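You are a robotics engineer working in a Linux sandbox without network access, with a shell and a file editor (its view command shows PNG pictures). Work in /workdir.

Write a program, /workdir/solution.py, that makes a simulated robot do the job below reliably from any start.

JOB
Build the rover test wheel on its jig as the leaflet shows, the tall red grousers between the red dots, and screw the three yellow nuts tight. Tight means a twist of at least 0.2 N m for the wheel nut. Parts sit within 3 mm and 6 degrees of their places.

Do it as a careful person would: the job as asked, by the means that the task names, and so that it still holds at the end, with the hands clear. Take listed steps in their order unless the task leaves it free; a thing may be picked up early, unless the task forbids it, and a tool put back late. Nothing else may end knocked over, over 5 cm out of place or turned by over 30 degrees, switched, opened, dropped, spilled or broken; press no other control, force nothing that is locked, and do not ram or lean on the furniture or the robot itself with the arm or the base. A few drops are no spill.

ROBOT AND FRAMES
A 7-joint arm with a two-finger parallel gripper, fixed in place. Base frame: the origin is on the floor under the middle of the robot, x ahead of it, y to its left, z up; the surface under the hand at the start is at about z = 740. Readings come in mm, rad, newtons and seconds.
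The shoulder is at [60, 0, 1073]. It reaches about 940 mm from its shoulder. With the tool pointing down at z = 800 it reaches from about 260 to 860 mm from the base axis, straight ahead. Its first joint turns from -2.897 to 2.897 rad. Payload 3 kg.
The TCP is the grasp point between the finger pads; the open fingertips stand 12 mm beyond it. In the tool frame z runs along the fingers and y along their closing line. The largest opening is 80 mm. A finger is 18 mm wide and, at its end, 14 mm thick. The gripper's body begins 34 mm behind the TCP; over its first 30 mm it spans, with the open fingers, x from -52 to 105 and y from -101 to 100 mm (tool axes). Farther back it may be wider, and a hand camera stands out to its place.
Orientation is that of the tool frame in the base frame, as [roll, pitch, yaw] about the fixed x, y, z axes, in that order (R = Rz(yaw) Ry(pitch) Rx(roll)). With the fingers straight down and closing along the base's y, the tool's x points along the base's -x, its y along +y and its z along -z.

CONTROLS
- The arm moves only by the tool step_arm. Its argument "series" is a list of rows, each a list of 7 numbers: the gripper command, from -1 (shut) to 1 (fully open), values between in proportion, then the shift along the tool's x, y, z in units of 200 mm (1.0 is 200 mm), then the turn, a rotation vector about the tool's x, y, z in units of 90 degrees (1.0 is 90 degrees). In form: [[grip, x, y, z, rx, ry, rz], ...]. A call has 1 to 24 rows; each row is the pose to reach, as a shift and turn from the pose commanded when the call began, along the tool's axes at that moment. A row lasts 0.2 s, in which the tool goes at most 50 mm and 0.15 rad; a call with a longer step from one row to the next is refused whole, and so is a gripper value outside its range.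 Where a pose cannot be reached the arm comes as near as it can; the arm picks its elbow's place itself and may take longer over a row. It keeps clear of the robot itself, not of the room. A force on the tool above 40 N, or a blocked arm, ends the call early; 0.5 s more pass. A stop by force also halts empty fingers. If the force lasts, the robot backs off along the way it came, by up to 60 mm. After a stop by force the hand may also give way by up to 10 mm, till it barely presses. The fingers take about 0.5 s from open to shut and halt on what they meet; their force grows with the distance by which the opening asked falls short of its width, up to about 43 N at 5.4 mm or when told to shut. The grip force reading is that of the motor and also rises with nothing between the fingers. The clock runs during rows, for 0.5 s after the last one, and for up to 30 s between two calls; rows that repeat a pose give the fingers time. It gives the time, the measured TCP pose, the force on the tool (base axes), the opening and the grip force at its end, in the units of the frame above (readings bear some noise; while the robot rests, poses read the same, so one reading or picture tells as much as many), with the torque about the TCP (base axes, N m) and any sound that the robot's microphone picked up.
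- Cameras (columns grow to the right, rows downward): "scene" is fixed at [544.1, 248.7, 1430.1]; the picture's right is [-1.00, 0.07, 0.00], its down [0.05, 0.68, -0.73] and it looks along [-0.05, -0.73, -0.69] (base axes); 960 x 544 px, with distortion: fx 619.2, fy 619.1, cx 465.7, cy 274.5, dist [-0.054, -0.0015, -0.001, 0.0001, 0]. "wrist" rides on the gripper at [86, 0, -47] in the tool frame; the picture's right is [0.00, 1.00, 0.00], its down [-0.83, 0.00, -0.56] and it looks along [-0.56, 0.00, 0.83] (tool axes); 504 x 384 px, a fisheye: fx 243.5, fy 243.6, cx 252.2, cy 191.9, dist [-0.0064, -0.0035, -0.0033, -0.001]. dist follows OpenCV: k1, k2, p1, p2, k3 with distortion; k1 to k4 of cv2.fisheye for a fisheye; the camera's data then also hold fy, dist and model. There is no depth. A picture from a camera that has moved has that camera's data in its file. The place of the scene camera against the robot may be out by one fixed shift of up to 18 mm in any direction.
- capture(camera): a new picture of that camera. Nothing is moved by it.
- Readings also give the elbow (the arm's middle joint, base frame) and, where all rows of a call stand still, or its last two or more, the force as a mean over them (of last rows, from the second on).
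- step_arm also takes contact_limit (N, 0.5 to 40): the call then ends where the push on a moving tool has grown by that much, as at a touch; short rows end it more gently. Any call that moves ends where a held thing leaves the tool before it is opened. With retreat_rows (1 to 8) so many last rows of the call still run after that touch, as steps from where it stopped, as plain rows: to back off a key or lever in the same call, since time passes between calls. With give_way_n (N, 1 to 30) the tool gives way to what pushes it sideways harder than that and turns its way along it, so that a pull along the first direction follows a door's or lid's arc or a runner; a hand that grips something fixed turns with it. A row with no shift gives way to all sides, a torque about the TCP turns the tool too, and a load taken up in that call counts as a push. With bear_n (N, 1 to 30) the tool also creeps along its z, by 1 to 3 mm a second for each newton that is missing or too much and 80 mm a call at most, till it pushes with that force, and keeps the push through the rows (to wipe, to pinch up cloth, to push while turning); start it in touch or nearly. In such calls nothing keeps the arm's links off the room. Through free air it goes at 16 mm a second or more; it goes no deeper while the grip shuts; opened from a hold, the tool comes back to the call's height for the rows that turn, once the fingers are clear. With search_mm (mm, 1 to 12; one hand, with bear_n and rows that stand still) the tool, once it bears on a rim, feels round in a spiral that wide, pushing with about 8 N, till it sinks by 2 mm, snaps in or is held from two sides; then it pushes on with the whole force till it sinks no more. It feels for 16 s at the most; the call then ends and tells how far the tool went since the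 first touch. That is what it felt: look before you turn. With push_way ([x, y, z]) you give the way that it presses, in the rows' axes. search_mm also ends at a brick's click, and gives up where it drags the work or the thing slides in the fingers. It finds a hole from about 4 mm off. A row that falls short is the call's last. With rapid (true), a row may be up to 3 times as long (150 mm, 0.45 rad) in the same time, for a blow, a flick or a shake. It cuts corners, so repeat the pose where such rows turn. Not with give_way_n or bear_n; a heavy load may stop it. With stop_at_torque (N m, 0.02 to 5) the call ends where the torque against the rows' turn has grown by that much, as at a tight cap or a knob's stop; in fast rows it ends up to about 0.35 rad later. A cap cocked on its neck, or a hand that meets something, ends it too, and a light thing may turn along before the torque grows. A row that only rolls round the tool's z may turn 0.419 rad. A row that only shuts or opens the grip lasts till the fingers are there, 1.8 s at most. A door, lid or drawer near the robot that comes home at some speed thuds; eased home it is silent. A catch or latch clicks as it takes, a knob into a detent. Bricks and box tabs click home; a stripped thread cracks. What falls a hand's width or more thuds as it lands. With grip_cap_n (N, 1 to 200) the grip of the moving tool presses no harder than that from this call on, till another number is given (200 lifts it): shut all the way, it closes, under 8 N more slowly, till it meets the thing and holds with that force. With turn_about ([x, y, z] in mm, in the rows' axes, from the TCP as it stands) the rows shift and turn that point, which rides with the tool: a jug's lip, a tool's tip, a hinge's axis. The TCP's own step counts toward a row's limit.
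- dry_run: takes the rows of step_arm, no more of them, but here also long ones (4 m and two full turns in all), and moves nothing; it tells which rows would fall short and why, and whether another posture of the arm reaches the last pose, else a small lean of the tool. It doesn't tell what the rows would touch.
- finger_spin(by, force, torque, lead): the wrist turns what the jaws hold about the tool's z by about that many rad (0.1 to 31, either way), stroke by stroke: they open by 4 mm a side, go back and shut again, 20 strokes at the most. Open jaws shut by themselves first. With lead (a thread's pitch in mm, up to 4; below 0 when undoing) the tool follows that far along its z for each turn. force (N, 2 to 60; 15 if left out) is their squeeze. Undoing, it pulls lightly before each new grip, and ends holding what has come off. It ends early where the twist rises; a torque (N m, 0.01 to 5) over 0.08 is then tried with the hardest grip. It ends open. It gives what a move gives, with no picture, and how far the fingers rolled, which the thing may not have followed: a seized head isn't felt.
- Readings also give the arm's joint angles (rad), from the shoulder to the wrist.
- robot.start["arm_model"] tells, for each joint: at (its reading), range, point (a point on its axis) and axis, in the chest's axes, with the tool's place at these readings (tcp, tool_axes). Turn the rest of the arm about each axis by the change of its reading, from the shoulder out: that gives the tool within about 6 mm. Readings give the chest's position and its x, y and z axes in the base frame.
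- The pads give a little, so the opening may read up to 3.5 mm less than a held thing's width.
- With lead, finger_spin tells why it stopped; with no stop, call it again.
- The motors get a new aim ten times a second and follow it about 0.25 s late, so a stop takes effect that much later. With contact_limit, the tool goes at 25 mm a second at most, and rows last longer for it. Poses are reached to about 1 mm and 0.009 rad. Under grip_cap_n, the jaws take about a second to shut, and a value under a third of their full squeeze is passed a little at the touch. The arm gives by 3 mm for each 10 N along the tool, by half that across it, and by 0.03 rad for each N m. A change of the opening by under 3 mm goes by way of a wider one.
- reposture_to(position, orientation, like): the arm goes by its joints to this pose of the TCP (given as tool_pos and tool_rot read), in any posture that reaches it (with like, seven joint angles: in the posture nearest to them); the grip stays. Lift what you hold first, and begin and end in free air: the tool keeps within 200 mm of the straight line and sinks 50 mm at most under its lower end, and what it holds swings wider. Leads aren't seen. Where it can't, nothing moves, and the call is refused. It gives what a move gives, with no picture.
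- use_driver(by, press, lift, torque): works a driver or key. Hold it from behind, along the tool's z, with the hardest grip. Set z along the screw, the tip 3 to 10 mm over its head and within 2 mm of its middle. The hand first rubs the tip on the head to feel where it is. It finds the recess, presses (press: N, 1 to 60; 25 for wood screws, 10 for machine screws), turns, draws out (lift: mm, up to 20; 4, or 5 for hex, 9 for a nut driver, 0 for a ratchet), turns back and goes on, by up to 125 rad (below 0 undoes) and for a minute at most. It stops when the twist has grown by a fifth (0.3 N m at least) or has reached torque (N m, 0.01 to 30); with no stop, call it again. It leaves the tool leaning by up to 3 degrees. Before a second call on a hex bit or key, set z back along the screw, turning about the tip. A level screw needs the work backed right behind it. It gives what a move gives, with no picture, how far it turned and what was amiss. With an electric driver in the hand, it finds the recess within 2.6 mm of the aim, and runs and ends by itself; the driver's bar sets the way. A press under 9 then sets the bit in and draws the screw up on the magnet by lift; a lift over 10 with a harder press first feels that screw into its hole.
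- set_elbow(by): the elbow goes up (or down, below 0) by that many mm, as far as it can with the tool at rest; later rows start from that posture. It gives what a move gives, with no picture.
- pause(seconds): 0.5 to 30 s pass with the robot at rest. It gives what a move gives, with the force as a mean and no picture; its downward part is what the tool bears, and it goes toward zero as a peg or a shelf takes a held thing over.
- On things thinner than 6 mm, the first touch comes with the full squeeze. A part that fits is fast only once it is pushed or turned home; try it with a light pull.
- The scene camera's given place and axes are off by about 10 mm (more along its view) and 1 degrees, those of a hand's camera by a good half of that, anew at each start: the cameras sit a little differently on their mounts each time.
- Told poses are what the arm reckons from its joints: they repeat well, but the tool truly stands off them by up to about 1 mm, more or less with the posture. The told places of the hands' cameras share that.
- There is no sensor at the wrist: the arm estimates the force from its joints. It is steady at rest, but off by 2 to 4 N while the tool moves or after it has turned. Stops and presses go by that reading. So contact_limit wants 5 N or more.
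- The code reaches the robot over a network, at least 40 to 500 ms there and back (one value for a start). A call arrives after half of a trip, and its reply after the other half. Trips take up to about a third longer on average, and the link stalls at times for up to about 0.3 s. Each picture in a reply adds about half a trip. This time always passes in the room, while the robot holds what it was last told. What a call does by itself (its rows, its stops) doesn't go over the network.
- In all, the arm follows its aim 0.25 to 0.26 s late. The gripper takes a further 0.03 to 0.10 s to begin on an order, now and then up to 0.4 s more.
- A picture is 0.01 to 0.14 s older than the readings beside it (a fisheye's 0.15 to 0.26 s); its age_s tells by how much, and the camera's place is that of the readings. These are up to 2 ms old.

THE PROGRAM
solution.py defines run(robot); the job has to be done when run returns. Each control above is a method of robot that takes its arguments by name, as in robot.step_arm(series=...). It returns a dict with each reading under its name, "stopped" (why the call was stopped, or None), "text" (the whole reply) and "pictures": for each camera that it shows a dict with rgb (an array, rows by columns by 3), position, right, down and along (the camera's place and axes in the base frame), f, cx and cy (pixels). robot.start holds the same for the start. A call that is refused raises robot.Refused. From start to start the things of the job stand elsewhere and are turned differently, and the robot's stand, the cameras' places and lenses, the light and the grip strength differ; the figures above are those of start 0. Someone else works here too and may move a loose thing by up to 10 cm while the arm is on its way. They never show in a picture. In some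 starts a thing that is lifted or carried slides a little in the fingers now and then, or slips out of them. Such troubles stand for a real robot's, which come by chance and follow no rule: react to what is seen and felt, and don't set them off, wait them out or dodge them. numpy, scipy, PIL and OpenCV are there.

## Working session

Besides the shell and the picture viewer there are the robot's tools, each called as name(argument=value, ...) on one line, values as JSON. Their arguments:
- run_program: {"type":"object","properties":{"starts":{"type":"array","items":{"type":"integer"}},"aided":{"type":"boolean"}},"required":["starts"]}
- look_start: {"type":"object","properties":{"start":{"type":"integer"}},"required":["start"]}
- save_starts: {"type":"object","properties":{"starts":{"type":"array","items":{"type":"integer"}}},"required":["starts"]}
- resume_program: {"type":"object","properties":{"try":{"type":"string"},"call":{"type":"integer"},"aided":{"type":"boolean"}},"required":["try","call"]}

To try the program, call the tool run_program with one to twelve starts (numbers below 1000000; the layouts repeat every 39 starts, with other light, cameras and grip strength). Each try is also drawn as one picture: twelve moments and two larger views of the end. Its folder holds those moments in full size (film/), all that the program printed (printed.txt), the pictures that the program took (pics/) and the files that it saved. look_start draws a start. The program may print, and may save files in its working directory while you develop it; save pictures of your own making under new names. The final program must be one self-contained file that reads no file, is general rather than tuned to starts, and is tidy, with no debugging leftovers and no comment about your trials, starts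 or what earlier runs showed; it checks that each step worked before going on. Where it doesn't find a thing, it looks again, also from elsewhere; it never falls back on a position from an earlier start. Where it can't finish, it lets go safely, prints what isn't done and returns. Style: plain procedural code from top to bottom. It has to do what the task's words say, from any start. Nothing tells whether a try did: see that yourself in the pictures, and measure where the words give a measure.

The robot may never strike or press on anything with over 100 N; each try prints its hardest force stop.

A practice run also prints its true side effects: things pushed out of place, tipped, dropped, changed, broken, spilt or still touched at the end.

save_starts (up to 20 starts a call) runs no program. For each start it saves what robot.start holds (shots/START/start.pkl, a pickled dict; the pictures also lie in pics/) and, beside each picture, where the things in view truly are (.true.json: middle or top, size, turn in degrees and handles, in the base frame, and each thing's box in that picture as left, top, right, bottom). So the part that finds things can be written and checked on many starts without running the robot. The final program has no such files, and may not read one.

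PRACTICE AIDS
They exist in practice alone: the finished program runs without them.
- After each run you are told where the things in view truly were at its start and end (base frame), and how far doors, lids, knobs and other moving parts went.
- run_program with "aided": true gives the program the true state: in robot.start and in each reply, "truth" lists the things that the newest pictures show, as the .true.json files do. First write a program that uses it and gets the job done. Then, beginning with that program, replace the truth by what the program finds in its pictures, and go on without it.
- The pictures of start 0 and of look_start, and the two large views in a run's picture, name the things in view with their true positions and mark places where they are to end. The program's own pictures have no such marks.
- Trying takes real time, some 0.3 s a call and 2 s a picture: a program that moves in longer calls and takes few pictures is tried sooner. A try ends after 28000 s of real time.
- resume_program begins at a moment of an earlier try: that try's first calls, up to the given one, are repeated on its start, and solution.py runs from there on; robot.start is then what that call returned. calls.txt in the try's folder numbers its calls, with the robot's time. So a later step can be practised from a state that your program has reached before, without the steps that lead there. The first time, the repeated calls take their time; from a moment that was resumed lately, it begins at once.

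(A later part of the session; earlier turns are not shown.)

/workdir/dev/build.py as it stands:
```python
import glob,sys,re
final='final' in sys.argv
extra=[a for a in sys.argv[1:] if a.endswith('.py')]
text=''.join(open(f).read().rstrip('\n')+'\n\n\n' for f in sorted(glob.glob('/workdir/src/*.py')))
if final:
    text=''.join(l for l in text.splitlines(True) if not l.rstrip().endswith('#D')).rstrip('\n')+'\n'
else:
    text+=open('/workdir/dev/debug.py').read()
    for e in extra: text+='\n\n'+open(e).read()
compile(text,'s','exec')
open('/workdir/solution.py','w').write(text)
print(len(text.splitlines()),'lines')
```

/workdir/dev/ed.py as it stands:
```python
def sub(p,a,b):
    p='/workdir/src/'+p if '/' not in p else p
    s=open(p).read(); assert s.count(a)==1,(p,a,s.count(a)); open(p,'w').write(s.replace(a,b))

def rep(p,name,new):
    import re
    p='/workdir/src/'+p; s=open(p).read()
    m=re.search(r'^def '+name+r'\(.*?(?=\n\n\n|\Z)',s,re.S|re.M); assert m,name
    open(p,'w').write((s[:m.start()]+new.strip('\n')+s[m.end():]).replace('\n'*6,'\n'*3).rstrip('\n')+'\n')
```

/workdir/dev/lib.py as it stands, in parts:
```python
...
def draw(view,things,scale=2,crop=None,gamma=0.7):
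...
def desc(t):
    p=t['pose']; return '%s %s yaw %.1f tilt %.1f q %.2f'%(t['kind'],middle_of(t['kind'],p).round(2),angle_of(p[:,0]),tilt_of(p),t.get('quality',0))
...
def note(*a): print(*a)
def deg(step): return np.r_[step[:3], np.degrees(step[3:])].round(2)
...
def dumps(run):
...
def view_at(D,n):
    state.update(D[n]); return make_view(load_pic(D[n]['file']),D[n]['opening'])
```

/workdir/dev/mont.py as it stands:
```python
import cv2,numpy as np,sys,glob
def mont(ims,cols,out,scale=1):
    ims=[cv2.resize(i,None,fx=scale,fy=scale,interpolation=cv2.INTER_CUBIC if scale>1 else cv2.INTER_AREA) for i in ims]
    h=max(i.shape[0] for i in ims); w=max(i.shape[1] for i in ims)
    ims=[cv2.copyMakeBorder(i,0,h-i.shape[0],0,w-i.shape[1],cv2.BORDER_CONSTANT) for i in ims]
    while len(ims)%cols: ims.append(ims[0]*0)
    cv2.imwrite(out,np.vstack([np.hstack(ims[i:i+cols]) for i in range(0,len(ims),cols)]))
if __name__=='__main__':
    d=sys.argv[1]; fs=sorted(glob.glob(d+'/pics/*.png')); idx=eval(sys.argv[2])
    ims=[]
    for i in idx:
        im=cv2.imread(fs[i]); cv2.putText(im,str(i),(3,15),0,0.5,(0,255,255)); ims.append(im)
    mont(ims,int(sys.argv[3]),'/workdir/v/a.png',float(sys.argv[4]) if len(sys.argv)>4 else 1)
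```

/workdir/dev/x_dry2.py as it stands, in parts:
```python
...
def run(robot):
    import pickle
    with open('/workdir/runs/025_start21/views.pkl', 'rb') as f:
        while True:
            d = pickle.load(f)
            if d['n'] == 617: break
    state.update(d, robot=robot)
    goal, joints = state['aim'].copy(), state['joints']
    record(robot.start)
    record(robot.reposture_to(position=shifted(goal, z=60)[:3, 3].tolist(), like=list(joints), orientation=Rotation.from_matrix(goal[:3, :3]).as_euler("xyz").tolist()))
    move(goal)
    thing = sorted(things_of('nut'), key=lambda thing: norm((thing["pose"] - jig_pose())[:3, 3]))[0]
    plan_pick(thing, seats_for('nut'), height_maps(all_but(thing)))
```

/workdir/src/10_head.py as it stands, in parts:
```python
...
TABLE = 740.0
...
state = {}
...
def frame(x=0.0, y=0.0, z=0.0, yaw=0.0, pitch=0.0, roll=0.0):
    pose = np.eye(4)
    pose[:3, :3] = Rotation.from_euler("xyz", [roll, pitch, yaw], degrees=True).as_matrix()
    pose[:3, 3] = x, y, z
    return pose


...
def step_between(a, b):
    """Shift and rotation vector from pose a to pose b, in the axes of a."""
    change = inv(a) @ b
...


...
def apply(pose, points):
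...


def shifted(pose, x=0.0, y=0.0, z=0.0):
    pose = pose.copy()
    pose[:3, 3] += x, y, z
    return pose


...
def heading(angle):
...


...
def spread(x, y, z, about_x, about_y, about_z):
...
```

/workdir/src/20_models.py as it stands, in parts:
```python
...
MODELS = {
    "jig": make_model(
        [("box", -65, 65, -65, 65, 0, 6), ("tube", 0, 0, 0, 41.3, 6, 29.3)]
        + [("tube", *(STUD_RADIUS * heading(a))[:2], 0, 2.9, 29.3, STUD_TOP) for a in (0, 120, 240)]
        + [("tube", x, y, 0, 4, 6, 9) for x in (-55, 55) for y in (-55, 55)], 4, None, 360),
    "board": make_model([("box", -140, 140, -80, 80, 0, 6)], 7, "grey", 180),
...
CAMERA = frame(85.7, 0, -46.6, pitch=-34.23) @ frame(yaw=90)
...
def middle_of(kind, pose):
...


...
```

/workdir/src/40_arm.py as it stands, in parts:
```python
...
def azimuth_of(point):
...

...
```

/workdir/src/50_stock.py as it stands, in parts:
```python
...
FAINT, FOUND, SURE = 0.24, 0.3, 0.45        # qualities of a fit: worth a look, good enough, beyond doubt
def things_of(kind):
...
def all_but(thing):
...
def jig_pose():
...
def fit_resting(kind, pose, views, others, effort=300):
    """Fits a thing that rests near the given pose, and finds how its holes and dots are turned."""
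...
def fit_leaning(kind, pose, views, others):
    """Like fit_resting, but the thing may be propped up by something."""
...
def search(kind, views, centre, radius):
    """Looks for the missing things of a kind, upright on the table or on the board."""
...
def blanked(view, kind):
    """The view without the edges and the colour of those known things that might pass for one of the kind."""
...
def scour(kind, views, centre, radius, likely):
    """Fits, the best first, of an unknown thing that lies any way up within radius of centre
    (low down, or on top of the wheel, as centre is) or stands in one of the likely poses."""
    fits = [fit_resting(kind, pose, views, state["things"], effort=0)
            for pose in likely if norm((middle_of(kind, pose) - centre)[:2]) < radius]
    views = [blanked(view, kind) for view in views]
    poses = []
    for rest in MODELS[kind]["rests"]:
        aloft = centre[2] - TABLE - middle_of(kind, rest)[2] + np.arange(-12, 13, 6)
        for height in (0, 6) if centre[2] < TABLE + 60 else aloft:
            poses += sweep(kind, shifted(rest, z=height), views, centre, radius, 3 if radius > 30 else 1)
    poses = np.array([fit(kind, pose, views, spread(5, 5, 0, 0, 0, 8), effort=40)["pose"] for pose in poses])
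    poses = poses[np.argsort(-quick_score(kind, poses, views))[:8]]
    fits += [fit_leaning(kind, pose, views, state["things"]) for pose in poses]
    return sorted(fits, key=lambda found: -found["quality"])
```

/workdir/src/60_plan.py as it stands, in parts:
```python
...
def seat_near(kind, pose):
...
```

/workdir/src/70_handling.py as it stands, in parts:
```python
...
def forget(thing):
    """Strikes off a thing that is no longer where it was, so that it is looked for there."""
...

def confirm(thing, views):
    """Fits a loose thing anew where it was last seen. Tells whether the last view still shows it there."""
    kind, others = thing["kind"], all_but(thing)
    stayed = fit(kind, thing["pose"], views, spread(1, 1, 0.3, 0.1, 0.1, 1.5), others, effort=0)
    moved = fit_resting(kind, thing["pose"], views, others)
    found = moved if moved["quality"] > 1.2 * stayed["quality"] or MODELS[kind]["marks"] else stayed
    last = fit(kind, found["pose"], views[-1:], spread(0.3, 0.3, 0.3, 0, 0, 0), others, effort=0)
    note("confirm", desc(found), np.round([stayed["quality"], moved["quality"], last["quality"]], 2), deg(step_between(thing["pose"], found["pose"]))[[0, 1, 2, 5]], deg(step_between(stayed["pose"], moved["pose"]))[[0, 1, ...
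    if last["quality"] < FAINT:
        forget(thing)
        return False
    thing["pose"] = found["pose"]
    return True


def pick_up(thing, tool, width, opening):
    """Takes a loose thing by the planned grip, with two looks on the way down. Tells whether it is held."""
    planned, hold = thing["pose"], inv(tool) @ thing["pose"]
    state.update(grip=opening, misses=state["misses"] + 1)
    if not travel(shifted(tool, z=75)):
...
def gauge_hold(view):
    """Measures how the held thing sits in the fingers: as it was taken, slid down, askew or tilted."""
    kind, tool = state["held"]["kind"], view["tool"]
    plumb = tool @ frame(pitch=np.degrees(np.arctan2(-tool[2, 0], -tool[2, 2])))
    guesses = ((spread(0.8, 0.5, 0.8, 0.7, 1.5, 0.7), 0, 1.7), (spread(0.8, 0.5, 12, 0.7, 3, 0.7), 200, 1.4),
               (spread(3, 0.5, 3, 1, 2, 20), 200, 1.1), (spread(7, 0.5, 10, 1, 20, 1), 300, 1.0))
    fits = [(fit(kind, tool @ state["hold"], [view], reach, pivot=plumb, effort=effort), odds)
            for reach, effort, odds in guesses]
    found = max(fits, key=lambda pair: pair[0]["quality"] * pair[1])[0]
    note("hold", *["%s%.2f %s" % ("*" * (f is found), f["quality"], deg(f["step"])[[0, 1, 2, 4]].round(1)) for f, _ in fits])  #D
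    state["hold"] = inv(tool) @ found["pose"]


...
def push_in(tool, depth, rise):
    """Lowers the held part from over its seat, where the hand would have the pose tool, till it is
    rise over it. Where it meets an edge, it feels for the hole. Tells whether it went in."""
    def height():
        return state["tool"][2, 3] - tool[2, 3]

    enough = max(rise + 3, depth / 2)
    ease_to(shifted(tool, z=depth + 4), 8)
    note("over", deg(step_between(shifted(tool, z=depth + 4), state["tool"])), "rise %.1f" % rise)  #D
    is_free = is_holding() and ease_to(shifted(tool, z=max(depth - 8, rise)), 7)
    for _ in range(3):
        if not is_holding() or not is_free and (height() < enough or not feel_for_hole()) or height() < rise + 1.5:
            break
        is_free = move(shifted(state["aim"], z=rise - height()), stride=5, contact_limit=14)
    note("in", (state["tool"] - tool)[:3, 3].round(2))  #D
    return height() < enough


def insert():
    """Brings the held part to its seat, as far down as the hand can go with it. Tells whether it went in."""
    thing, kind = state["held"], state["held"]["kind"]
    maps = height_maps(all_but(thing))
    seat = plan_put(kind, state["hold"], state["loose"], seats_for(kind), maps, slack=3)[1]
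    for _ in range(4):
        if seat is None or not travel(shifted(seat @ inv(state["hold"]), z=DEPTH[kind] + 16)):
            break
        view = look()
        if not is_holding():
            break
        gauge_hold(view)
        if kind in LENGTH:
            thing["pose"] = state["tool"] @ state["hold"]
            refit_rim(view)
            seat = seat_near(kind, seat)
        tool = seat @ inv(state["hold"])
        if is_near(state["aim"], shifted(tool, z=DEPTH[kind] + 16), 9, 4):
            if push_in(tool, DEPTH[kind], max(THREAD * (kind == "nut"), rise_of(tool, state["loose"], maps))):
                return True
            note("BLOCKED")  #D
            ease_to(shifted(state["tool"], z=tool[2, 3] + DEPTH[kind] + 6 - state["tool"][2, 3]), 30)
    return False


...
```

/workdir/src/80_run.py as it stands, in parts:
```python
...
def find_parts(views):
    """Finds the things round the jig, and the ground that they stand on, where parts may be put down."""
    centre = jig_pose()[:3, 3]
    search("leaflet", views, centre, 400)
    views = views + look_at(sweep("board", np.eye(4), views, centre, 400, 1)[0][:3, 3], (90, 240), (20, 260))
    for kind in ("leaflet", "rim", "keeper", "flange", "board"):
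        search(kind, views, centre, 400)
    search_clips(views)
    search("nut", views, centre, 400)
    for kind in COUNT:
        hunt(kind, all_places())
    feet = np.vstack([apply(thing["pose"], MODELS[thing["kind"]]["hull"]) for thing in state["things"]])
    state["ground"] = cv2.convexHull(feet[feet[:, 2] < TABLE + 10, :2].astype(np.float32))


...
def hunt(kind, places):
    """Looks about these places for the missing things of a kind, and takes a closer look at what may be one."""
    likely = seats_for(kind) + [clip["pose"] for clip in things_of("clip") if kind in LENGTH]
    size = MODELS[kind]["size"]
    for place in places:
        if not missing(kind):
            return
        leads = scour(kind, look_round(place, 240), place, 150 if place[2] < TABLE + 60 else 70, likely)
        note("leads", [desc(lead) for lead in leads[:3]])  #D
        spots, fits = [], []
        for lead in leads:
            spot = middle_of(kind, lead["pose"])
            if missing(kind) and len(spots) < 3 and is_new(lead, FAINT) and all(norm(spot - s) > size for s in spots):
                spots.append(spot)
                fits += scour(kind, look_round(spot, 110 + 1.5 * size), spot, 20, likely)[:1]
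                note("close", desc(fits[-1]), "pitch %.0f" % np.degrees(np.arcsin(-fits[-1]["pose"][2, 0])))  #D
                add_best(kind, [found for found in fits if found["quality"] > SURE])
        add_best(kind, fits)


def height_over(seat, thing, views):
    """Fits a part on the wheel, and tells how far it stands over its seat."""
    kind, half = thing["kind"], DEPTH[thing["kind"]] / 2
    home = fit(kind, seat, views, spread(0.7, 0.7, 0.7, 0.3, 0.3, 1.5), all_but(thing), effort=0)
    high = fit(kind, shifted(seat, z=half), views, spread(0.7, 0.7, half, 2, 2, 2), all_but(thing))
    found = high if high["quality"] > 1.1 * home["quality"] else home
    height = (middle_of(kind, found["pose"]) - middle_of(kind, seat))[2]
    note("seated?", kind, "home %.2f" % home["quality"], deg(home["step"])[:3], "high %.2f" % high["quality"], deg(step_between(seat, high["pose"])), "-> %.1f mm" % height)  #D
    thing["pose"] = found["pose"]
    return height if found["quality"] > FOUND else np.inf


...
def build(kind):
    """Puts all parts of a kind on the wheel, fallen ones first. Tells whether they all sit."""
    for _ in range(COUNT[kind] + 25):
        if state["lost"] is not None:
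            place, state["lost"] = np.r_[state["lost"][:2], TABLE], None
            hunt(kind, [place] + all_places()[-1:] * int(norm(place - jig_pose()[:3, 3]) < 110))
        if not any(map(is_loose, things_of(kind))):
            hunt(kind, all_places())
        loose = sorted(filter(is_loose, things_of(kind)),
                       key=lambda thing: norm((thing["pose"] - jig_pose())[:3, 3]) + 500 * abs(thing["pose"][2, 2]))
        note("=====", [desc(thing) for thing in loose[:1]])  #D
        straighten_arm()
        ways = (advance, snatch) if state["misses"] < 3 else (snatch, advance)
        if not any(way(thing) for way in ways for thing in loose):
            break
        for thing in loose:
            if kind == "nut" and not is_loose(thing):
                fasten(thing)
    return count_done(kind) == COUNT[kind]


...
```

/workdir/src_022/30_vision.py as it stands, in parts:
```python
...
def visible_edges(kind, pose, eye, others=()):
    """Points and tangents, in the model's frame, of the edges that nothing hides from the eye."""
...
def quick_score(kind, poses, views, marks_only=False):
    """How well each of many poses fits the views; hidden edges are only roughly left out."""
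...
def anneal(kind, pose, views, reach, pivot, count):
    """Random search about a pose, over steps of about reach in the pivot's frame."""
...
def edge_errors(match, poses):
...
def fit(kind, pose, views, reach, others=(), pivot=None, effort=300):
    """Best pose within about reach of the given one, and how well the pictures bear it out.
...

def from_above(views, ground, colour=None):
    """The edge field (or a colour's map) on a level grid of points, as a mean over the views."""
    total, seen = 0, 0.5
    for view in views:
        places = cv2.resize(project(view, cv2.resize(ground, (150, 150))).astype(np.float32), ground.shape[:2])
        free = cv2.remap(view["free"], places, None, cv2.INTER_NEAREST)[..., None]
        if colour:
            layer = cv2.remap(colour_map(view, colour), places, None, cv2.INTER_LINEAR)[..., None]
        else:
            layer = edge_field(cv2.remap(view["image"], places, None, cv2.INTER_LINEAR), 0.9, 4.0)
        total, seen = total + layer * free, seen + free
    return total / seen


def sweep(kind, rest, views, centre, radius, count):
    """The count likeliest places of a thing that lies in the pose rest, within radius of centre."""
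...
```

View /workdir/v/a.png

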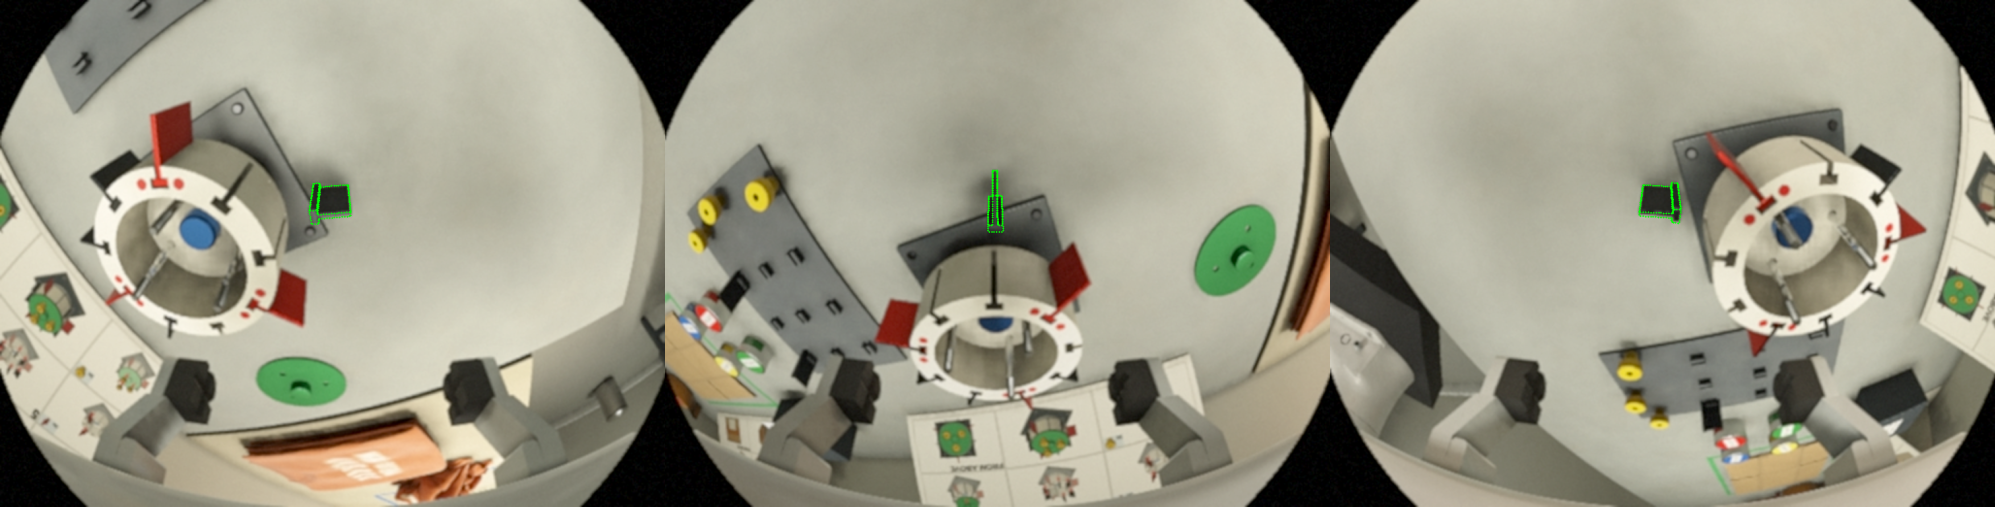

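```bash
cd /workdir/dev; cat t21.py; cat cases.py | head -40; cat > t31.py <<'E'
from lib import *
D=dumps('025_start25')
ns=[n for n in D if 370<n<385][:3]
print(ns)
V=[view_at(D,n) for n in ns]
T=[t for t in D[ns[-1]]['truth'] if t['name'].startswith('low') and t['centre'][2]<764][0]
pose=frame(*T['centre'],yaw=T['yaw'])@frame(*-MODELS['low']['middle'])
f=fit_resting('low',pose,V,state['things']); print(desc(f))
B=[blanked(v,'low') for v in V]
print(quick_score('low',f['pose'][None],B))
for p in sweep('low',MODELS['low']['rests'][0],B,np.array([358.9,496.8,762]),20,3):
    g=fit('low', p, B, spread(5, 5, 0, 0, 0, 8), effort=40)
    print(desc(dict(kind='low',pose=p)), desc(g), quick_score('low',g['pose'][None],B))
for f in scour('low',V,np.array([358.9,496.8,762]),20,[]): print(desc(f), quick_score('low',f['pose'][None],B))
E
python3 t31.py
```

```text
from lib import *
C=pickle.load(open('cases2.pkl','rb'))
for c in C[int(sys.argv[1])::2]:
    kind={'l':'low','t':'tall','w':'nut'}[c['t']['name'][0]]
    views=[view_at(c['D'],n) for n in c['ns']]
    t0=time.time()
    fits=scour(kind,views,np.r_[c['place'][:2],TABLE],150,[])
    trues=[np.array(t['centre']) for n in c['ns'] for t in c['D'][n]['truth'] if t['name']==c['t']['name']]
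    good=[f for f in fits if norm(middle_of(kind,f['pose'])-c['t']['centre'])<15]
    bad=[f for f in fits if min(norm(middle_of(kind,f['pose'])-t) for t in trues)>=15]
    def sh(F):
        if not F: return None
        f=F[0]
        return '%s pitch %.0f tilt %.0f q %.2f'%((middle_of(kind,f['pose'])-c['t']['centre']).round(1),np.degrees(np.arcsin(-f['pose'][2,0])),tilt_of(f['pose']),f['quality'])
    print('%2d'%c['i'],kind,'%.1f'%(time.time()-t0),len(good),sh(good),'| bad',sh(bad),flush=True)
from lib import *
def cases(runs):
    out=[]
    for run in runs:
        D=dumps(run)
        seen=[]
        for n,d in D.items():
            for t in d['truth'] or []:
                if ('grouser' in t['name'] or 'nut' in t['name']) and t['tilt']>8:
                    for s in seen:
                        if s['t']['name']==t['name'] and norm(np.subtract(s['t']['centre'],t['centre']))<1.5: s['ns'].append(n); break
                    else: seen.append(dict(run=run,t=t,ns=[n]))
        out+=[s for s in seen if len(s['ns'])>=3]
    return out
if __name__=='__main__':
    C=cases(['019_start%d'%s for s in (8,13,15,24,34,36,1,18)]+['018_start2'])
    pickle.dump(C,open('cases.pkl','wb'))
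    for i,c in enumerate(C): print(i,c['run'],{k:v for k,v in c['t'].items() if k in('name','centre','yaw','tilt')},c['ns'][:6],len(c['ns']))
    print(C[0]['t'])
[373, 376, 379]
low [359.5  494.52 761.8 ] yaw -154.0 tilt 0.0 q 0.50
[0.86]
low [375.4 511.8 762.5] yaw -59.4 tilt 0.0 q 0.00 low [376.77 509.26 762.5 ] yaw -51.4 tilt 0.0 q 0.11 [0.48]
low [354.4 490.8 762.5] yaw 32.7 tilt 0.0 q 0.00 low [355.37 492.68 762.5 ] yaw 26.8 tilt 0.0 q 0.29 [0.77]
low [378.4 493.8 762.5] yaw -39.8 tilt 0.0 q 0.00 low [373.64 491.38 762.5 ] yaw -48.9 tilt 0.0 q 0.22 [0.46]
low [381.46 521.25 759.42] yaw 4.5 tilt 91.5 q 0.21 [0.69]
low [381.67 521.26 759.03] yaw 23.8 tilt 90.7 q 0.18 [0.69]
low [381.65 521.52 760.06] yaw -177.8 tilt 91.9 q 0.17 [0.63]
low [382.78 512.11 759.55] yaw -152.5 tilt 90.0 q 0.16 [0.72]
low [368.9  494.37 754.54] yaw 107.6 tilt 90.0 q 0.15 [0.58]
low [380.52 505.04 754.95] yaw -156.2 tilt 91.2 q 0.15 [0.55]
low [381.72 520.96 758.76] yaw -161.0 tilt 90.0 q 0.14 [0.64]
low [371.74 488.23 760.43] yaw 115.2 tilt 97.2 q 0.14 [0.58]
```

```bash
cd /workdir && python3 - <<'E'
exec(open('dev/ed.py').read())
rep('50_stock.py','scour','''
def turned_round(kind, pose):
    middle = frame(*middle_of(kind, pose))
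    return middle @ frame(yaw=180) @ inv(middle) @ pose


def scour(kind, views, centre, radius, likely):
    """Fits, the best first, of an unknown thing that lies any way up within radius of centre
    (low down, or on top of the wheel, as centre is) or stands in one of the likely poses."""
    fits = [fit_resting(kind, pose, views, state["things"], effort=0)
            for pose in likely if norm((middle_of(kind, pose) - centre)[:2]) < radius]
    views = [blanked(view, kind) for view in views]
    poses = []
    for rest in MODELS[kind]["rests"]:
        aloft = centre[2] - TABLE - middle_of(kind, rest)[2] + np.arange(-12, 13, 6)
        for height in (0, 6) if centre[2] < TABLE + 60 else aloft:
            poses += sweep(kind, shifted(rest, z=height), views, centre, radius, 3 if radius > 30 else 2)
    poses += [turned_round(kind, pose) for pose in poses]
    poses = np.array([anneal(kind, pose, views, spread(5, 5, 0, 0, 0, 8), frame(*middle_of(kind, pose)), 40) for pose in poses])
    poses = poses[np.argsort(-quick_score(kind, poses, views))[:8]]
    fits += [fit_leaning(kind, pose, views, state["things"]) for pose in poses]
    return sorted(fits, key=lambda found: -found["quality"])
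'''.replace('anneal(kind, pose, views, spread(5, 5, 0, 0, 0, 8), frame(*middle_of(kind, pose)), 40)','fit(kind, pose, views, spread(5, 5, 0, 0, 0, 8), effort=40)["pose"]'))
E
cd dev; cat > cases3.py <<'E'
from lib import *
import re
C=[]
for f in sorted(glob.glob('/workdir/runs/0[2-9][0-9]_*/log.txt')):
    run=f.split('/')[-2]
    L=[(int(l[1:].split()[0]),l) for l in open(f,errors='ignore') if '] close ' in l]
    if not L: continue
    D=dumps(run)
    for n,l in L:
        m=re.search(r'close (\w+) \[(.*?)\] yaw (\S+) tilt (\S+) q (\S+)',l)
        kind=m[1]; p=np.array(m[2].split(),float)
        if kind not in('low','tall','nut'): continue
        ns=[k for k in D if k<=n][-3:]
        name={'low':'low grouser','tall':'tall grouser','nut':'wheel nut'}[kind]
        T=[t for k in ns for t in D[k]['truth'] or [] if t['name']==name]
        t=min(T,key=lambda t:norm(t['centre']-p)) if T else None
        C.append(dict(run=run,kind=kind,spot=p,q=float(m[5]),ns=ns,D={k:D[k] for k in ns},t=t,off=norm(t['centre']-p) if t else 999))
pickle.dump(C,open('cases3.pkl','wb')); print(len(C))
E
python3 cases3.py; cat > t32.py <<'E'
from lib import *
C=pickle.load(open('cases3.pkl','rb'))
def even(f):
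    num=den=0
    for m in f['matches']:
        n=m['normals']
        if len(n)<5: continue
        g=m['weights']*np.exp(-edge_errors(m,f['pose'])**2)
        num+=len(n)*np.sqrt(max(np.linalg.det(n.T*g@n),0)/np.linalg.det(n.T@n+.5*np.eye(2))); den+=g.sum()
    return num/(den+1e-9)
for i,c in list(enumerate(C))[int(sys.argv[1])::2]:
    kind=c['kind']; views=[view_at(c['D'],n) for n in c['ns']]
    for t in state['things']: t.setdefault('seat',None)
    t0=time.time()
    spot=np.array(c['t']['centre']) if c['off']<35 else c['spot']
    f=scour(kind,views,spot,20,[])[0]
    off=norm(middle_of(kind,f['pose'])-c['t']['centre']) if c['t'] else 999
    print('%2d'%i,c['run'][1:],c['ns'][-1],kind,'%.0fs'%(time.time()-t0),'old %.2f/%.0f'%(c['q'],c['off']),'new %.2f/%.0f'%(f['quality'],off),'even %.2f -> %.2f'%(even(f),even(f)*f['quality']),flush=True)
E
(OMP_NUM_THREADS=1 python3 t32.py 0 > /tmp/a0 2>&1 &  OMP_NUM_THREADS=1 python3 t32.py 1 > /tmp/a1 2>&1; wait); sort -n /tmp/a0 /tmp/a1
```

```text
86
 0 22_start11 51 nut 4s old 0.46/1 new 0.41/1 even 0.98 -> 0.40
 1 22_start11 121 tall 10s old 0.48/0 new 0.50/1 even 0.99 -> 0.49
 2 22_start11 207 low 9s old 0.48/0 new 0.48/0 even 0.93 -> 0.45
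 3 22_start11 258 low 9s old 0.34/4 new 0.52/1 even 0.95 -> 0.49
 4 22_start11 267 low 8s old 0.14/80 new 0.19/81 even 0.65 -> 0.12
 5 22_start11 289 low 9s old 0.33/4 new 0.58/1 even 0.92 -> 0.53
 6 22_start11 314 low 9s old 0.35/10 new 0.53/1 even 0.94 -> 0.50
 7 22_start11 336 low 9s old 0.31/4 new 0.51/1 even 0.93 -> 0.47
 8 22_start11 361 low 8s old 0.32/6 new 0.55/1 even 0.92 -> 0.50
 9 22_start11 389 low 8s old 0.53/1 new 0.55/1 even 1.00 -> 0.55
10 22_start11 611 nut 4s old 0.51/2 new 0.46/1 even 0.98 -> 0.45
11 22_start3 148 tall 9s old 0.46/1 new 0.59/1 even 1.01 -> 0.59
12 22_start3 235 low 8s old 0.62/1 new 0.61/1 even 1.02 -> 0.62
13 22_start3 296 low 9s old 0.66/1 new 0.67/1 even 0.97 -> 0.65
14 22_start3 463 low 9s old 0.65/1 new 0.65/1 even 0.96 -> 0.63
15 22_start3 536 nut 4s old 0.64/0 new 0.64/0 even 0.94 -> 0.60
16 22_start4 89 tall 9s old 0.67/1 new 0.67/1 even 0.98 -> 0.66
17 22_start4 218 low 9s old 0.61/1 new 0.61/1 even 1.01 -> 0.62
18 22_start4 267 low 9s old 0.65/0 new 0.65/0 even 0.97 -> 0.63
19 22_start4 425 nut 4s old 0.58/1 new 0.59/1 even 0.96 -> 0.56
20 22_start4 515 nut 4s old 0.53/0 new 0.56/0 even 0.98 -> 0.55
21 22_start4 670 nut 4s old 0.65/0 new 0.65/0 even 0.95 -> 0.62
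22 22_start4 741 nut 4s old 0.63/1 new 0.62/0 even 0.92 -> 0.57
23 22_start4 809 nut 4s old 0.66/1 new 0.66/1 even 0.96 -> 0.63
24 22_start6 119 tall 9s old 0.54/1 new 0.58/1 even 0.97 -> 0.56
25 22_start6 204 low 9s old 0.51/1 new 0.54/1 even 1.02 -> 0.55
26 22_start6 235 low 9s old 0.64/1 new 0.64/1 even 1.02 -> 0.65
27 22_start6 362 low 8s old 0.65/1 new 0.65/1 even 1.03 -> 0.67
28 22_start6 562 nut 3s old 0.64/1 new 0.64/1 even 0.98 -> 0.63
29 22_start6 768 nut 3s old 0.57/1 new 0.57/1 even 0.94 -> 0.54
30 22_start6 836 nut 3s old 0.57/1 new 0.57/1 even 0.99 -> 0.57
31 22_start6 1144 nut 3s old 0.56/1 new 0.56/1 even 0.99 -> 0.56
32 22_start6 1184 nut 4s old 0.57/1 new 0.57/1 even 0.99 -> 0.57
33 22_start7 122 tall 9s old 0.49/1 new 0.50/2 even 0.89 -> 0.44
34 22_start7 156 tall 9s old 0.49/2 new 0.52/3 even 0.97 -> 0.51
35 22_start7 260 low 8s old 0.50/1 new 0.50/1 even 0.96 -> 0.48
36 22_start7 328 low 8s old 0.57/2 new 0.56/2 even 0.96 -> 0.54
37 22_start7 508 nut 4s old 0.54/1 new 0.58/1 even 0.99 -> 0.58
38 22_start9 94 tall 8s old 0.56/2 new 0.59/2 even 0.85 -> 0.50
39 22_start9 180 low 8s old 0.58/1 new 0.58/1 even 0.75 -> 0.43
40 22_start9 230 low 8s old 0.55/3 new 0.55/3 even 1.04 -> 0.57
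41 22_start9 387 nut 4s old 0.60/3 new 0.60/3 even 0.92 -> 0.56
42 22_start9 424 nut 3s old 0.56/3 new 0.57/3 even 1.00 -> 0.57
43 22_start9 451 nut 3s old 0.58/3 new 0.59/3 even 1.00 -> 0.59
44 25_start16 51 low 8s old 0.53/1 new 0.30/0 even 0.67 -> 0.20
45 25_start16 141 tall 8s old 0.48/0 new 0.48/0 even 0.98 -> 0.47
46 25_start17 110 tall 8s old 0.58/1 new 0.58/1 even 0.89 -> 0.52
47 25_start17 137 tall 8s old 0.59/1 new 0.59/1 even 0.85 -> 0.50
48 25_start17 164 tall 9s old 0.61/1 new 0.61/1 even 0.85 -> 0.52
49 25_start17 191 tall 9s old 0.56/1 new 0.56/1 even 0.91 -> 0.51
50 25_start17 222 tall 8s old 0.58/1 new 0.58/1 even 1.01 -> 0.59
51 25_start17 360 low 17s old 0.23/3 new 0.14/25 even 0.70 -> 0.09
52 25_start19 111 tall 9s old 0.63/2 new 0.63/2 even 0.96 -> 0.61
53 25_start19 240 low 8s old 0.50/1 new 0.50/1 even 0.99 -> 0.50
54 25_start19 451 nut 7s old 0.54/1 new 0.54/1 even 0.97 -> 0.53
55 25_start21 114 tall 8s old 0.56/1 new 0.55/1 even 0.93 -> 0.52
56 25_start21 165 tall 8s old 0.65/1 new 0.65/1 even 0.96 -> 0.62
57 25_start21 194 tall 8s old 0.64/1 new 0.64/1 even 0.96 -> 0.61
58 25_start21 333 low 8s old 0.62/1 new 0.61/1 even 0.79 -> 0.48
59 25_start21 367 low 9s old 0.61/1 new 0.61/1 even 0.78 -> 0.48
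60 25_start21 451 low 9s old 0.59/1 new 0.59/1 even 0.94 -> 0.55
61 25_start21 482 low 9s old 0.42/237 new 0.35/248 even 0.23 -> 0.08
62 25_start21 492 low 9s old 0.57/1 new 0.57/1 even 0.95 -> 0.54
63 25_start22 112 tall 10s old 0.61/1 new 0.61/1 even 0.99 -> 0.61
64 25_start22 271 low 9s old 0.55/2 new 0.53/2 even 1.00 -> 0.53
65 25_start22 336 low 10s old 0.57/1 new 0.57/1 even 0.97 -> 0.55
66 25_start23 111 tall 10s old 0.56/1 new 0.55/1 even 0.87 -> 0.48
67 25_start23 236 low 10s old 0.57/1 new 0.57/1 even 0.99 -> 0.56
68 25_start23 304 low 9s old 0.57/1 new 0.57/1 even 0.98 -> 0.56
69 25_start25 142 tall 10s old 0.55/1 new 0.55/1 even 0.88 -> 0.48
70 25_start25 171 tall 10s old 0.49/3 new 0.47/1 even 0.71 -> 0.34
71 25_start25 198 tall 10s old 0.48/1 new 0.48/1 even 0.78 -> 0.38
72 25_start25 225 tall 10s old 0.48/1 new 0.47/1 even 0.73 -> 0.35
73 25_start25 256 tall 10s old 0.40/0 new 0.40/0 even 0.99 -> 0.40
74 25_start25 379 low 9s old 0.21/29 new 0.44/1 even 0.86 -> 0.38
75 25_start25 450 low 9s old 0.27/321 new 0.35/318 even 0.27 -> 0.10
76 25_start25 460 low 9s old 0.32/311 new 0.35/311 even 0.26 -> 0.09
77 25_start25 490 low 9s old 0.36/309 new 0.39/337 even 0.38 -> 0.15
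78 25_start25 500 low 9s old 0.31/315 new 0.33/331 even 0.34 -> 0.11
79 25_start25 510 low 9s old 0.31/326 new 0.39/332 even 0.33 -> 0.13
80 25_start25 540 low 9s old 0.39/347 new 0.38/344 even 0.37 -> 0.14
81 25_start25 550 low 9s old 0.42/344 new 0.40/340 even 0.34 -> 0.14
82 25_start25 560 low 9s old 0.33/334 new 0.37/334 even 0.30 -> 0.11
83 25_start27 135 tall 10s old 0.59/1 new 0.59/1 even 1.00 -> 0.59
84 25_start27 279 low 10s old 0.60/1 new 0.60/1 even 1.01 -> 0.60
85 25_start27 474 nut 8s old 0.55/1 new 0.56/1 even 0.99 -> 0.55
```

```bash
cd /workdir/dev; cat > t33.py <<'E'
from lib import *
D=dumps('025_start21')
ns=[536,545]+[n for n in D if 546<n<=555]
V=[view_at(D,n) for n in ns]
th=[t for t in things_of('low') if norm(middle_of('low',t['pose'])[:2]-[400,-575])<20][0]
seat=seat_near('low',th['pose'])
f=fit('low', seat, V[2:], spread(0.7, 0.7, 0.7, 0.3, 0.3, 1.5), all_but(th), effort=0); print(desc(f))
for m in f['matches']:
    g=m['weights']*np.exp(-edge_errors(m,f['pose'])**2); P=m['points']
    for name,sel in (('in',P[:,0]<12),('top',(P[:,0]>12)&(P[:,2]>44)),('tip',(P[:,0]>25)&(P[:,2]<44)&(P[:,2]>1)),('bottom',(P[:,0]>12)&(P[:,2]<1))): print(name,sel.sum(),g[sel].mean().round(2),end=' | ')
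    print()
view_at(D,536)
ims=[draw(V[0],[dict(kind='low',pose=V[0]['tool']@D[536]['hold'])],2,400)]+[draw(v,[f],3,400) for v in V[1:]]
cv2.imwrite('/workdir/v/a.png',np.hstack(ims))
E
python3 t33.py
```

```text
low [ 396.58 -571.63  805.44] yaw -84.0 tilt 0.2 q 0.37
in 35 0.52 | top 19 0.01 | tip 28 0.0 | bottom 9 0.16 | 
in 35 0.5 | top 19 0.0 | tip 28 0.0 | bottom 9 0.0 | 
in 30 0.58 | top 20 0.69 | tip 56 0.74 | bottom 4 0.49 | 
```

View /workdir/v/a.png

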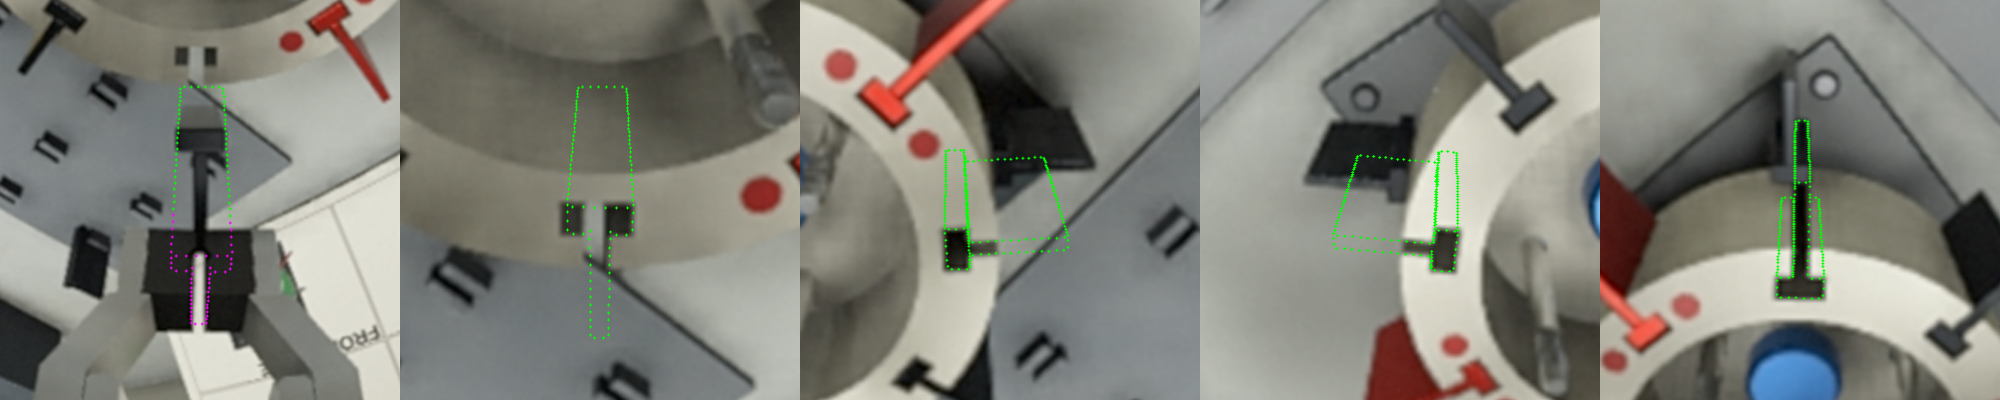

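```bash
cd /workdir && python3 - <<'E'
exec(open('dev/ed.py').read())
sub('30_vision.py','''def from_above(views''','''def scrutinised(found):
    """The fit, marked down if only one of several views, or only edges of one direction, bear it out."""
    shares, evenness = [], []
    most = max(len(match["normals"]) for match in found["matches"])
    for match in found["matches"]:
        normals = match["normals"]
        if len(normals) > most / 2:
            support = match["weights"] * np.exp(-edge_errors(match, found["pose"]) ** 2) + 1e-3
            shares.append(support.mean())
            ratio = np.linalg.det(normals.T * support @ normals) / np.linalg.det(normals.T @ normals + np.eye(2) / 2)
            evenness.append(np.sqrt(abs(ratio)) / shares[-1])
    if not shares:
        return found
    quality = min(found["quality"], 1.2 * np.median(shares)) * min(1, np.average(evenness, weights=shares) / 0.7)
    return dict(found, quality=quality)


def from_above(views''')
sub('50_stock.py','''    return sorted(fits, key=lambda found: -found["quality"])
''','''    return sorted(map(scrutinised, fits), key=lambda found: -found["quality"])
''')
sub('80_run.py','''spot, 20, likely)[:1]''','''spot, 20, likely + [lead["pose"]])[:1]''')
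sub('80_run.py','''    return height if found["quality"] > FOUND else np.inf''','''    note("strict", "%.2f" % scrutinised(found)["quality"])  #D
    return height if scrutinised(found)["quality"] > FOUND else np.inf''')
rep('80_run.py','all_places','''
def top_of_wheel():
    return jig_pose()[:3, 3] + [0, 0, 103]


def all_places():
    """Middles of patches that cover the table round the jig, the top of the wheel, and the table farther off."""
    jig = jig_pose()[:3, 3]
    near = ((200, 120), (200, 240), (200, 180), (200, 60), (200, 300), (110, 0))
    far = ((400, 135), (400, 100), (400, 225), (400, 260))
    places = [jig + radius * heading(azimuth_of(jig) + angle) for radius, angle in near + far]
    return places[:len(near)] + [top_of_wheel()] + places[len(near):]
''')
sub('80_run.py','''[place] + all_places()[-1:] * int(''','''[place] + [top_of_wheel()] * int(''')
rep('70_handling.py','confirm','''
def confirm(thing, views):
    """Fits a loose thing anew where it was last seen, and forgets it if the last view shows that it is gone.
    Tells whether it is still there."""
    kind, others, eye = thing["kind"], all_but(thing), views[-1]["camera"][:3, 3]
    if len(visible_edges(kind, thing["pose"], eye, others)[0]) < 0.55 * len(visible_edges(kind, thing["pose"], eye)[0]):
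        note("HIDDEN")  #D
        return True
    stayed = fit(kind, thing["pose"], views, spread(1, 1, 0.3, 0.1, 0.1, 1.5), others, effort=0)
    moved = fit_resting(kind, thing["pose"], views, others)
    found = moved if moved["quality"] > 1.2 * stayed["quality"] or MODELS[kind]["marks"] else stayed
    last = fit(kind, found["pose"], views[-1:], spread(0.3, 0.3, 0.3, 0, 0, 0), others, effort=0)
    note("confirm", desc(found), np.round([stayed["quality"], moved["quality"], last["quality"]], 2), deg(step_between(thing["pose"], found["pose"]))[[0, 1, 2, 5]], deg(step_between(stayed["pose"], moved["pose"]))[[0, 1, 2, 5]])  #D
    if last["quality"] < FAINT:
        forget(thing)
        return False
    thing["pose"] = found["pose"]
    return True
''')
sub('70_handling.py','''               (spread(3, 0.5, 3, 1, 2, 20), 200, 1.1), (spread(7, 0.5, 10, 1, 20, 1), 300, 1.0))''','''               (spread(3, 0.5, 3, 1, 2, 20), 200, 1.1), (spread(7, 0.5, 10, 1, 20, 1), 300, 1.0),
               (spread(15, 0.5, 25, 1, 45, 1), 1500, 0.85))''')
sub('70_handling.py','''as it was taken, slid down, askew or tilted.''','''as it was taken, slid down, askew, tilted or dangling.''')
sub('70_handling.py','''    return height() < enough

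''','''    return height() < enough and norm((state["tool"] - tool)[:2, 3]) < 6

''')
sub('70_handling.py','''            note("BLOCKED")  #D
''','''            note("BLOCKED")  #D
            state["lost"] = seat[:3, 3]
''')
E
cd dev; cat > t34.py <<'E'
from lib import *
import re,lib
D=dumps('025_start21'); gauge_hold(view_at(D,536)); print(desc(dict(kind='low',pose=state['tool']@state['hold'])))
lib.note=lambda *a:None
for f in sorted(glob.glob('/workdir/runs/02[25]_*/log.txt'))[int(sys.argv[1])::2]:
    run=f.split('/')[-2]; D=dumps(run); out=[]; last=0
    for l in open(f,errors='ignore'):
        m=re.match(r'\[(\d+) .*seated\? (\w+) home ([\d.]+).*high ([\d.]+).*-> (-?[\d.]+)',l)
        if not m: continue
        n=int(m[1]); kind=m[2]
        ns=[k for k in D if k<=n][-3:]
        if D[ns[-1]]['opening']<70: ns=ns[-1:]
        V=[view_at(D,k) for k in ns]
        for t in state['things']: t.setdefault('seat',None)
        aim=V[-1]['tool'][:3,3]-[0,0,50] if len(ns)==1 else np.mean([apply(v['tool'],CAMERA[:3,3]+190*np.array([-.37,0,.93]))[0] for v in V],0)
        th=min(things_of(kind),key=lambda t:norm(middle_of(kind,t['pose'])-aim)); th['seat']=None
        seat=seat_near(kind,th['pose'])
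        height_over(seat,th,V)
        g=fit(kind,th['pose'],V,spread(.1,.1,.1,0,0,0),all_but(th),effort=0); s=scrutinised(g)['quality']
        if s<0.42 or s<g['quality']-.03: out.append('%d %s v%d %.2f>%.2f'%(n,kind,len(V),g['quality'],s))
    print(run,out,flush=True)
E
(OMP_NUM_THREADS=1 python3 t34.py 0 > /tmp/a0 2>&1 &  OMP_NUM_THREADS=1 python3 t34.py 1 > /tmp/a1 2>&1; wait); cat /tmp/a0; tail -n +3 /tmp/a1
```

```text
hold 0.21 [ 0.3 -0.1  0.2  0.5] 0.22 [ 0.  -0.1 -6.7  0.1] 0.24 [-2.3  0.  -3.6 -0.3] 0.19 [ -2.4  -0.2 -13.9   7.8] *0.53 [ 10.   -0.1   5.  -57.9]
low [ 399.34 -581.87  860.22] yaw -83.6 tilt 58.0 q 0.00
022_start11 ['139 tall v1 0.29>0.29', '482 low v1 0.41>0.41']
022_start4 []
022_start7 ['210 tall v1 0.35>0.35']
025_start16 []
025_start19 []
025_start22 []
025_start25 ['274 tall v1 0.40>0.40', '292 tall v1 0.41>0.41']
022_start3 ['316 low v1 0.36>0.36']
022_start6 []
022_start9 []
025_start17 []
025_start21 ['231 tall v1 0.30>0.30', '391 low v1 0.18>0.18', '401 low v3 0.24>0.24', '411 low v3 0.24>0.23', '421 low v3 0.23>0.23', '545 low v1 0.13>0.13', '555 low v3 0.38>0.28']
025_start23 []
025_start27 []
```

```bash
cd /workdir && python3 - <<'E'
exec(open('dev/ed.py').read())
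rep('30_vision.py','scrutinised','''
def scrutinised(found):
    """The fit, marked down if only one of several views, one half of the thing or edges of one direction bear it out."""
    shares, evenness = [], []
    most = max(len(match["normals"]) for match in found["matches"])
    for match in found["matches"]:
        normals, front = match["normals"], match["points"][:, 0] > MODELS[found["kind"]]["middle"][0]
        if len(normals) > most / 2:
            support = match["weights"] * np.exp(-edge_errors(match, found["pose"]) ** 2) + 1e-3
            shares.append(min(1.2 * support.mean(), 2 * (support[front].sum() + 1) / (front.sum() + 1)))
            ratio = np.linalg.det(normals.T * support @ normals) / np.linalg.det(normals.T @ normals + np.eye(2) / 2)
            evenness.append(np.sqrt(abs(ratio)) / support.mean())
    if not shares:
        return found
    quality = min(found["quality"], np.median(shares)) * min(1, np.average(evenness, weights=shares) / 0.7)
    return dict(found, quality=quality)
''')
E
cd dev; (OMP_NUM_THREADS=1 python3 t34.py 0 > /tmp/a0 2>&1 &  OMP_NUM_THREADS=1 python3 t34.py 1 > /tmp/a1 2>&1; wait); cat /tmp/a0 /tmp/a1 | grep "^02" | grep -v "\[\]"; cd ..; python3 dev/build.py
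```

```text
022_start11 ['139 tall v1 0.29>0.29', '482 low v1 0.41>0.41']
022_start7 ['210 tall v1 0.35>0.35']
025_start25 ['274 tall v1 0.40>0.40', '292 tall v1 0.41>0.41']
022_start3 ['316 low v1 0.36>0.36']
025_start21 ['231 tall v1 0.30>0.30', '391 low v1 0.18>0.13', '401 low v3 0.24>0.11', '411 low v3 0.24>0.11', '421 low v3 0.23>0.11', '545 low v1 0.13>0.11', '555 low v3 0.38>0.10']
1636 lines
```

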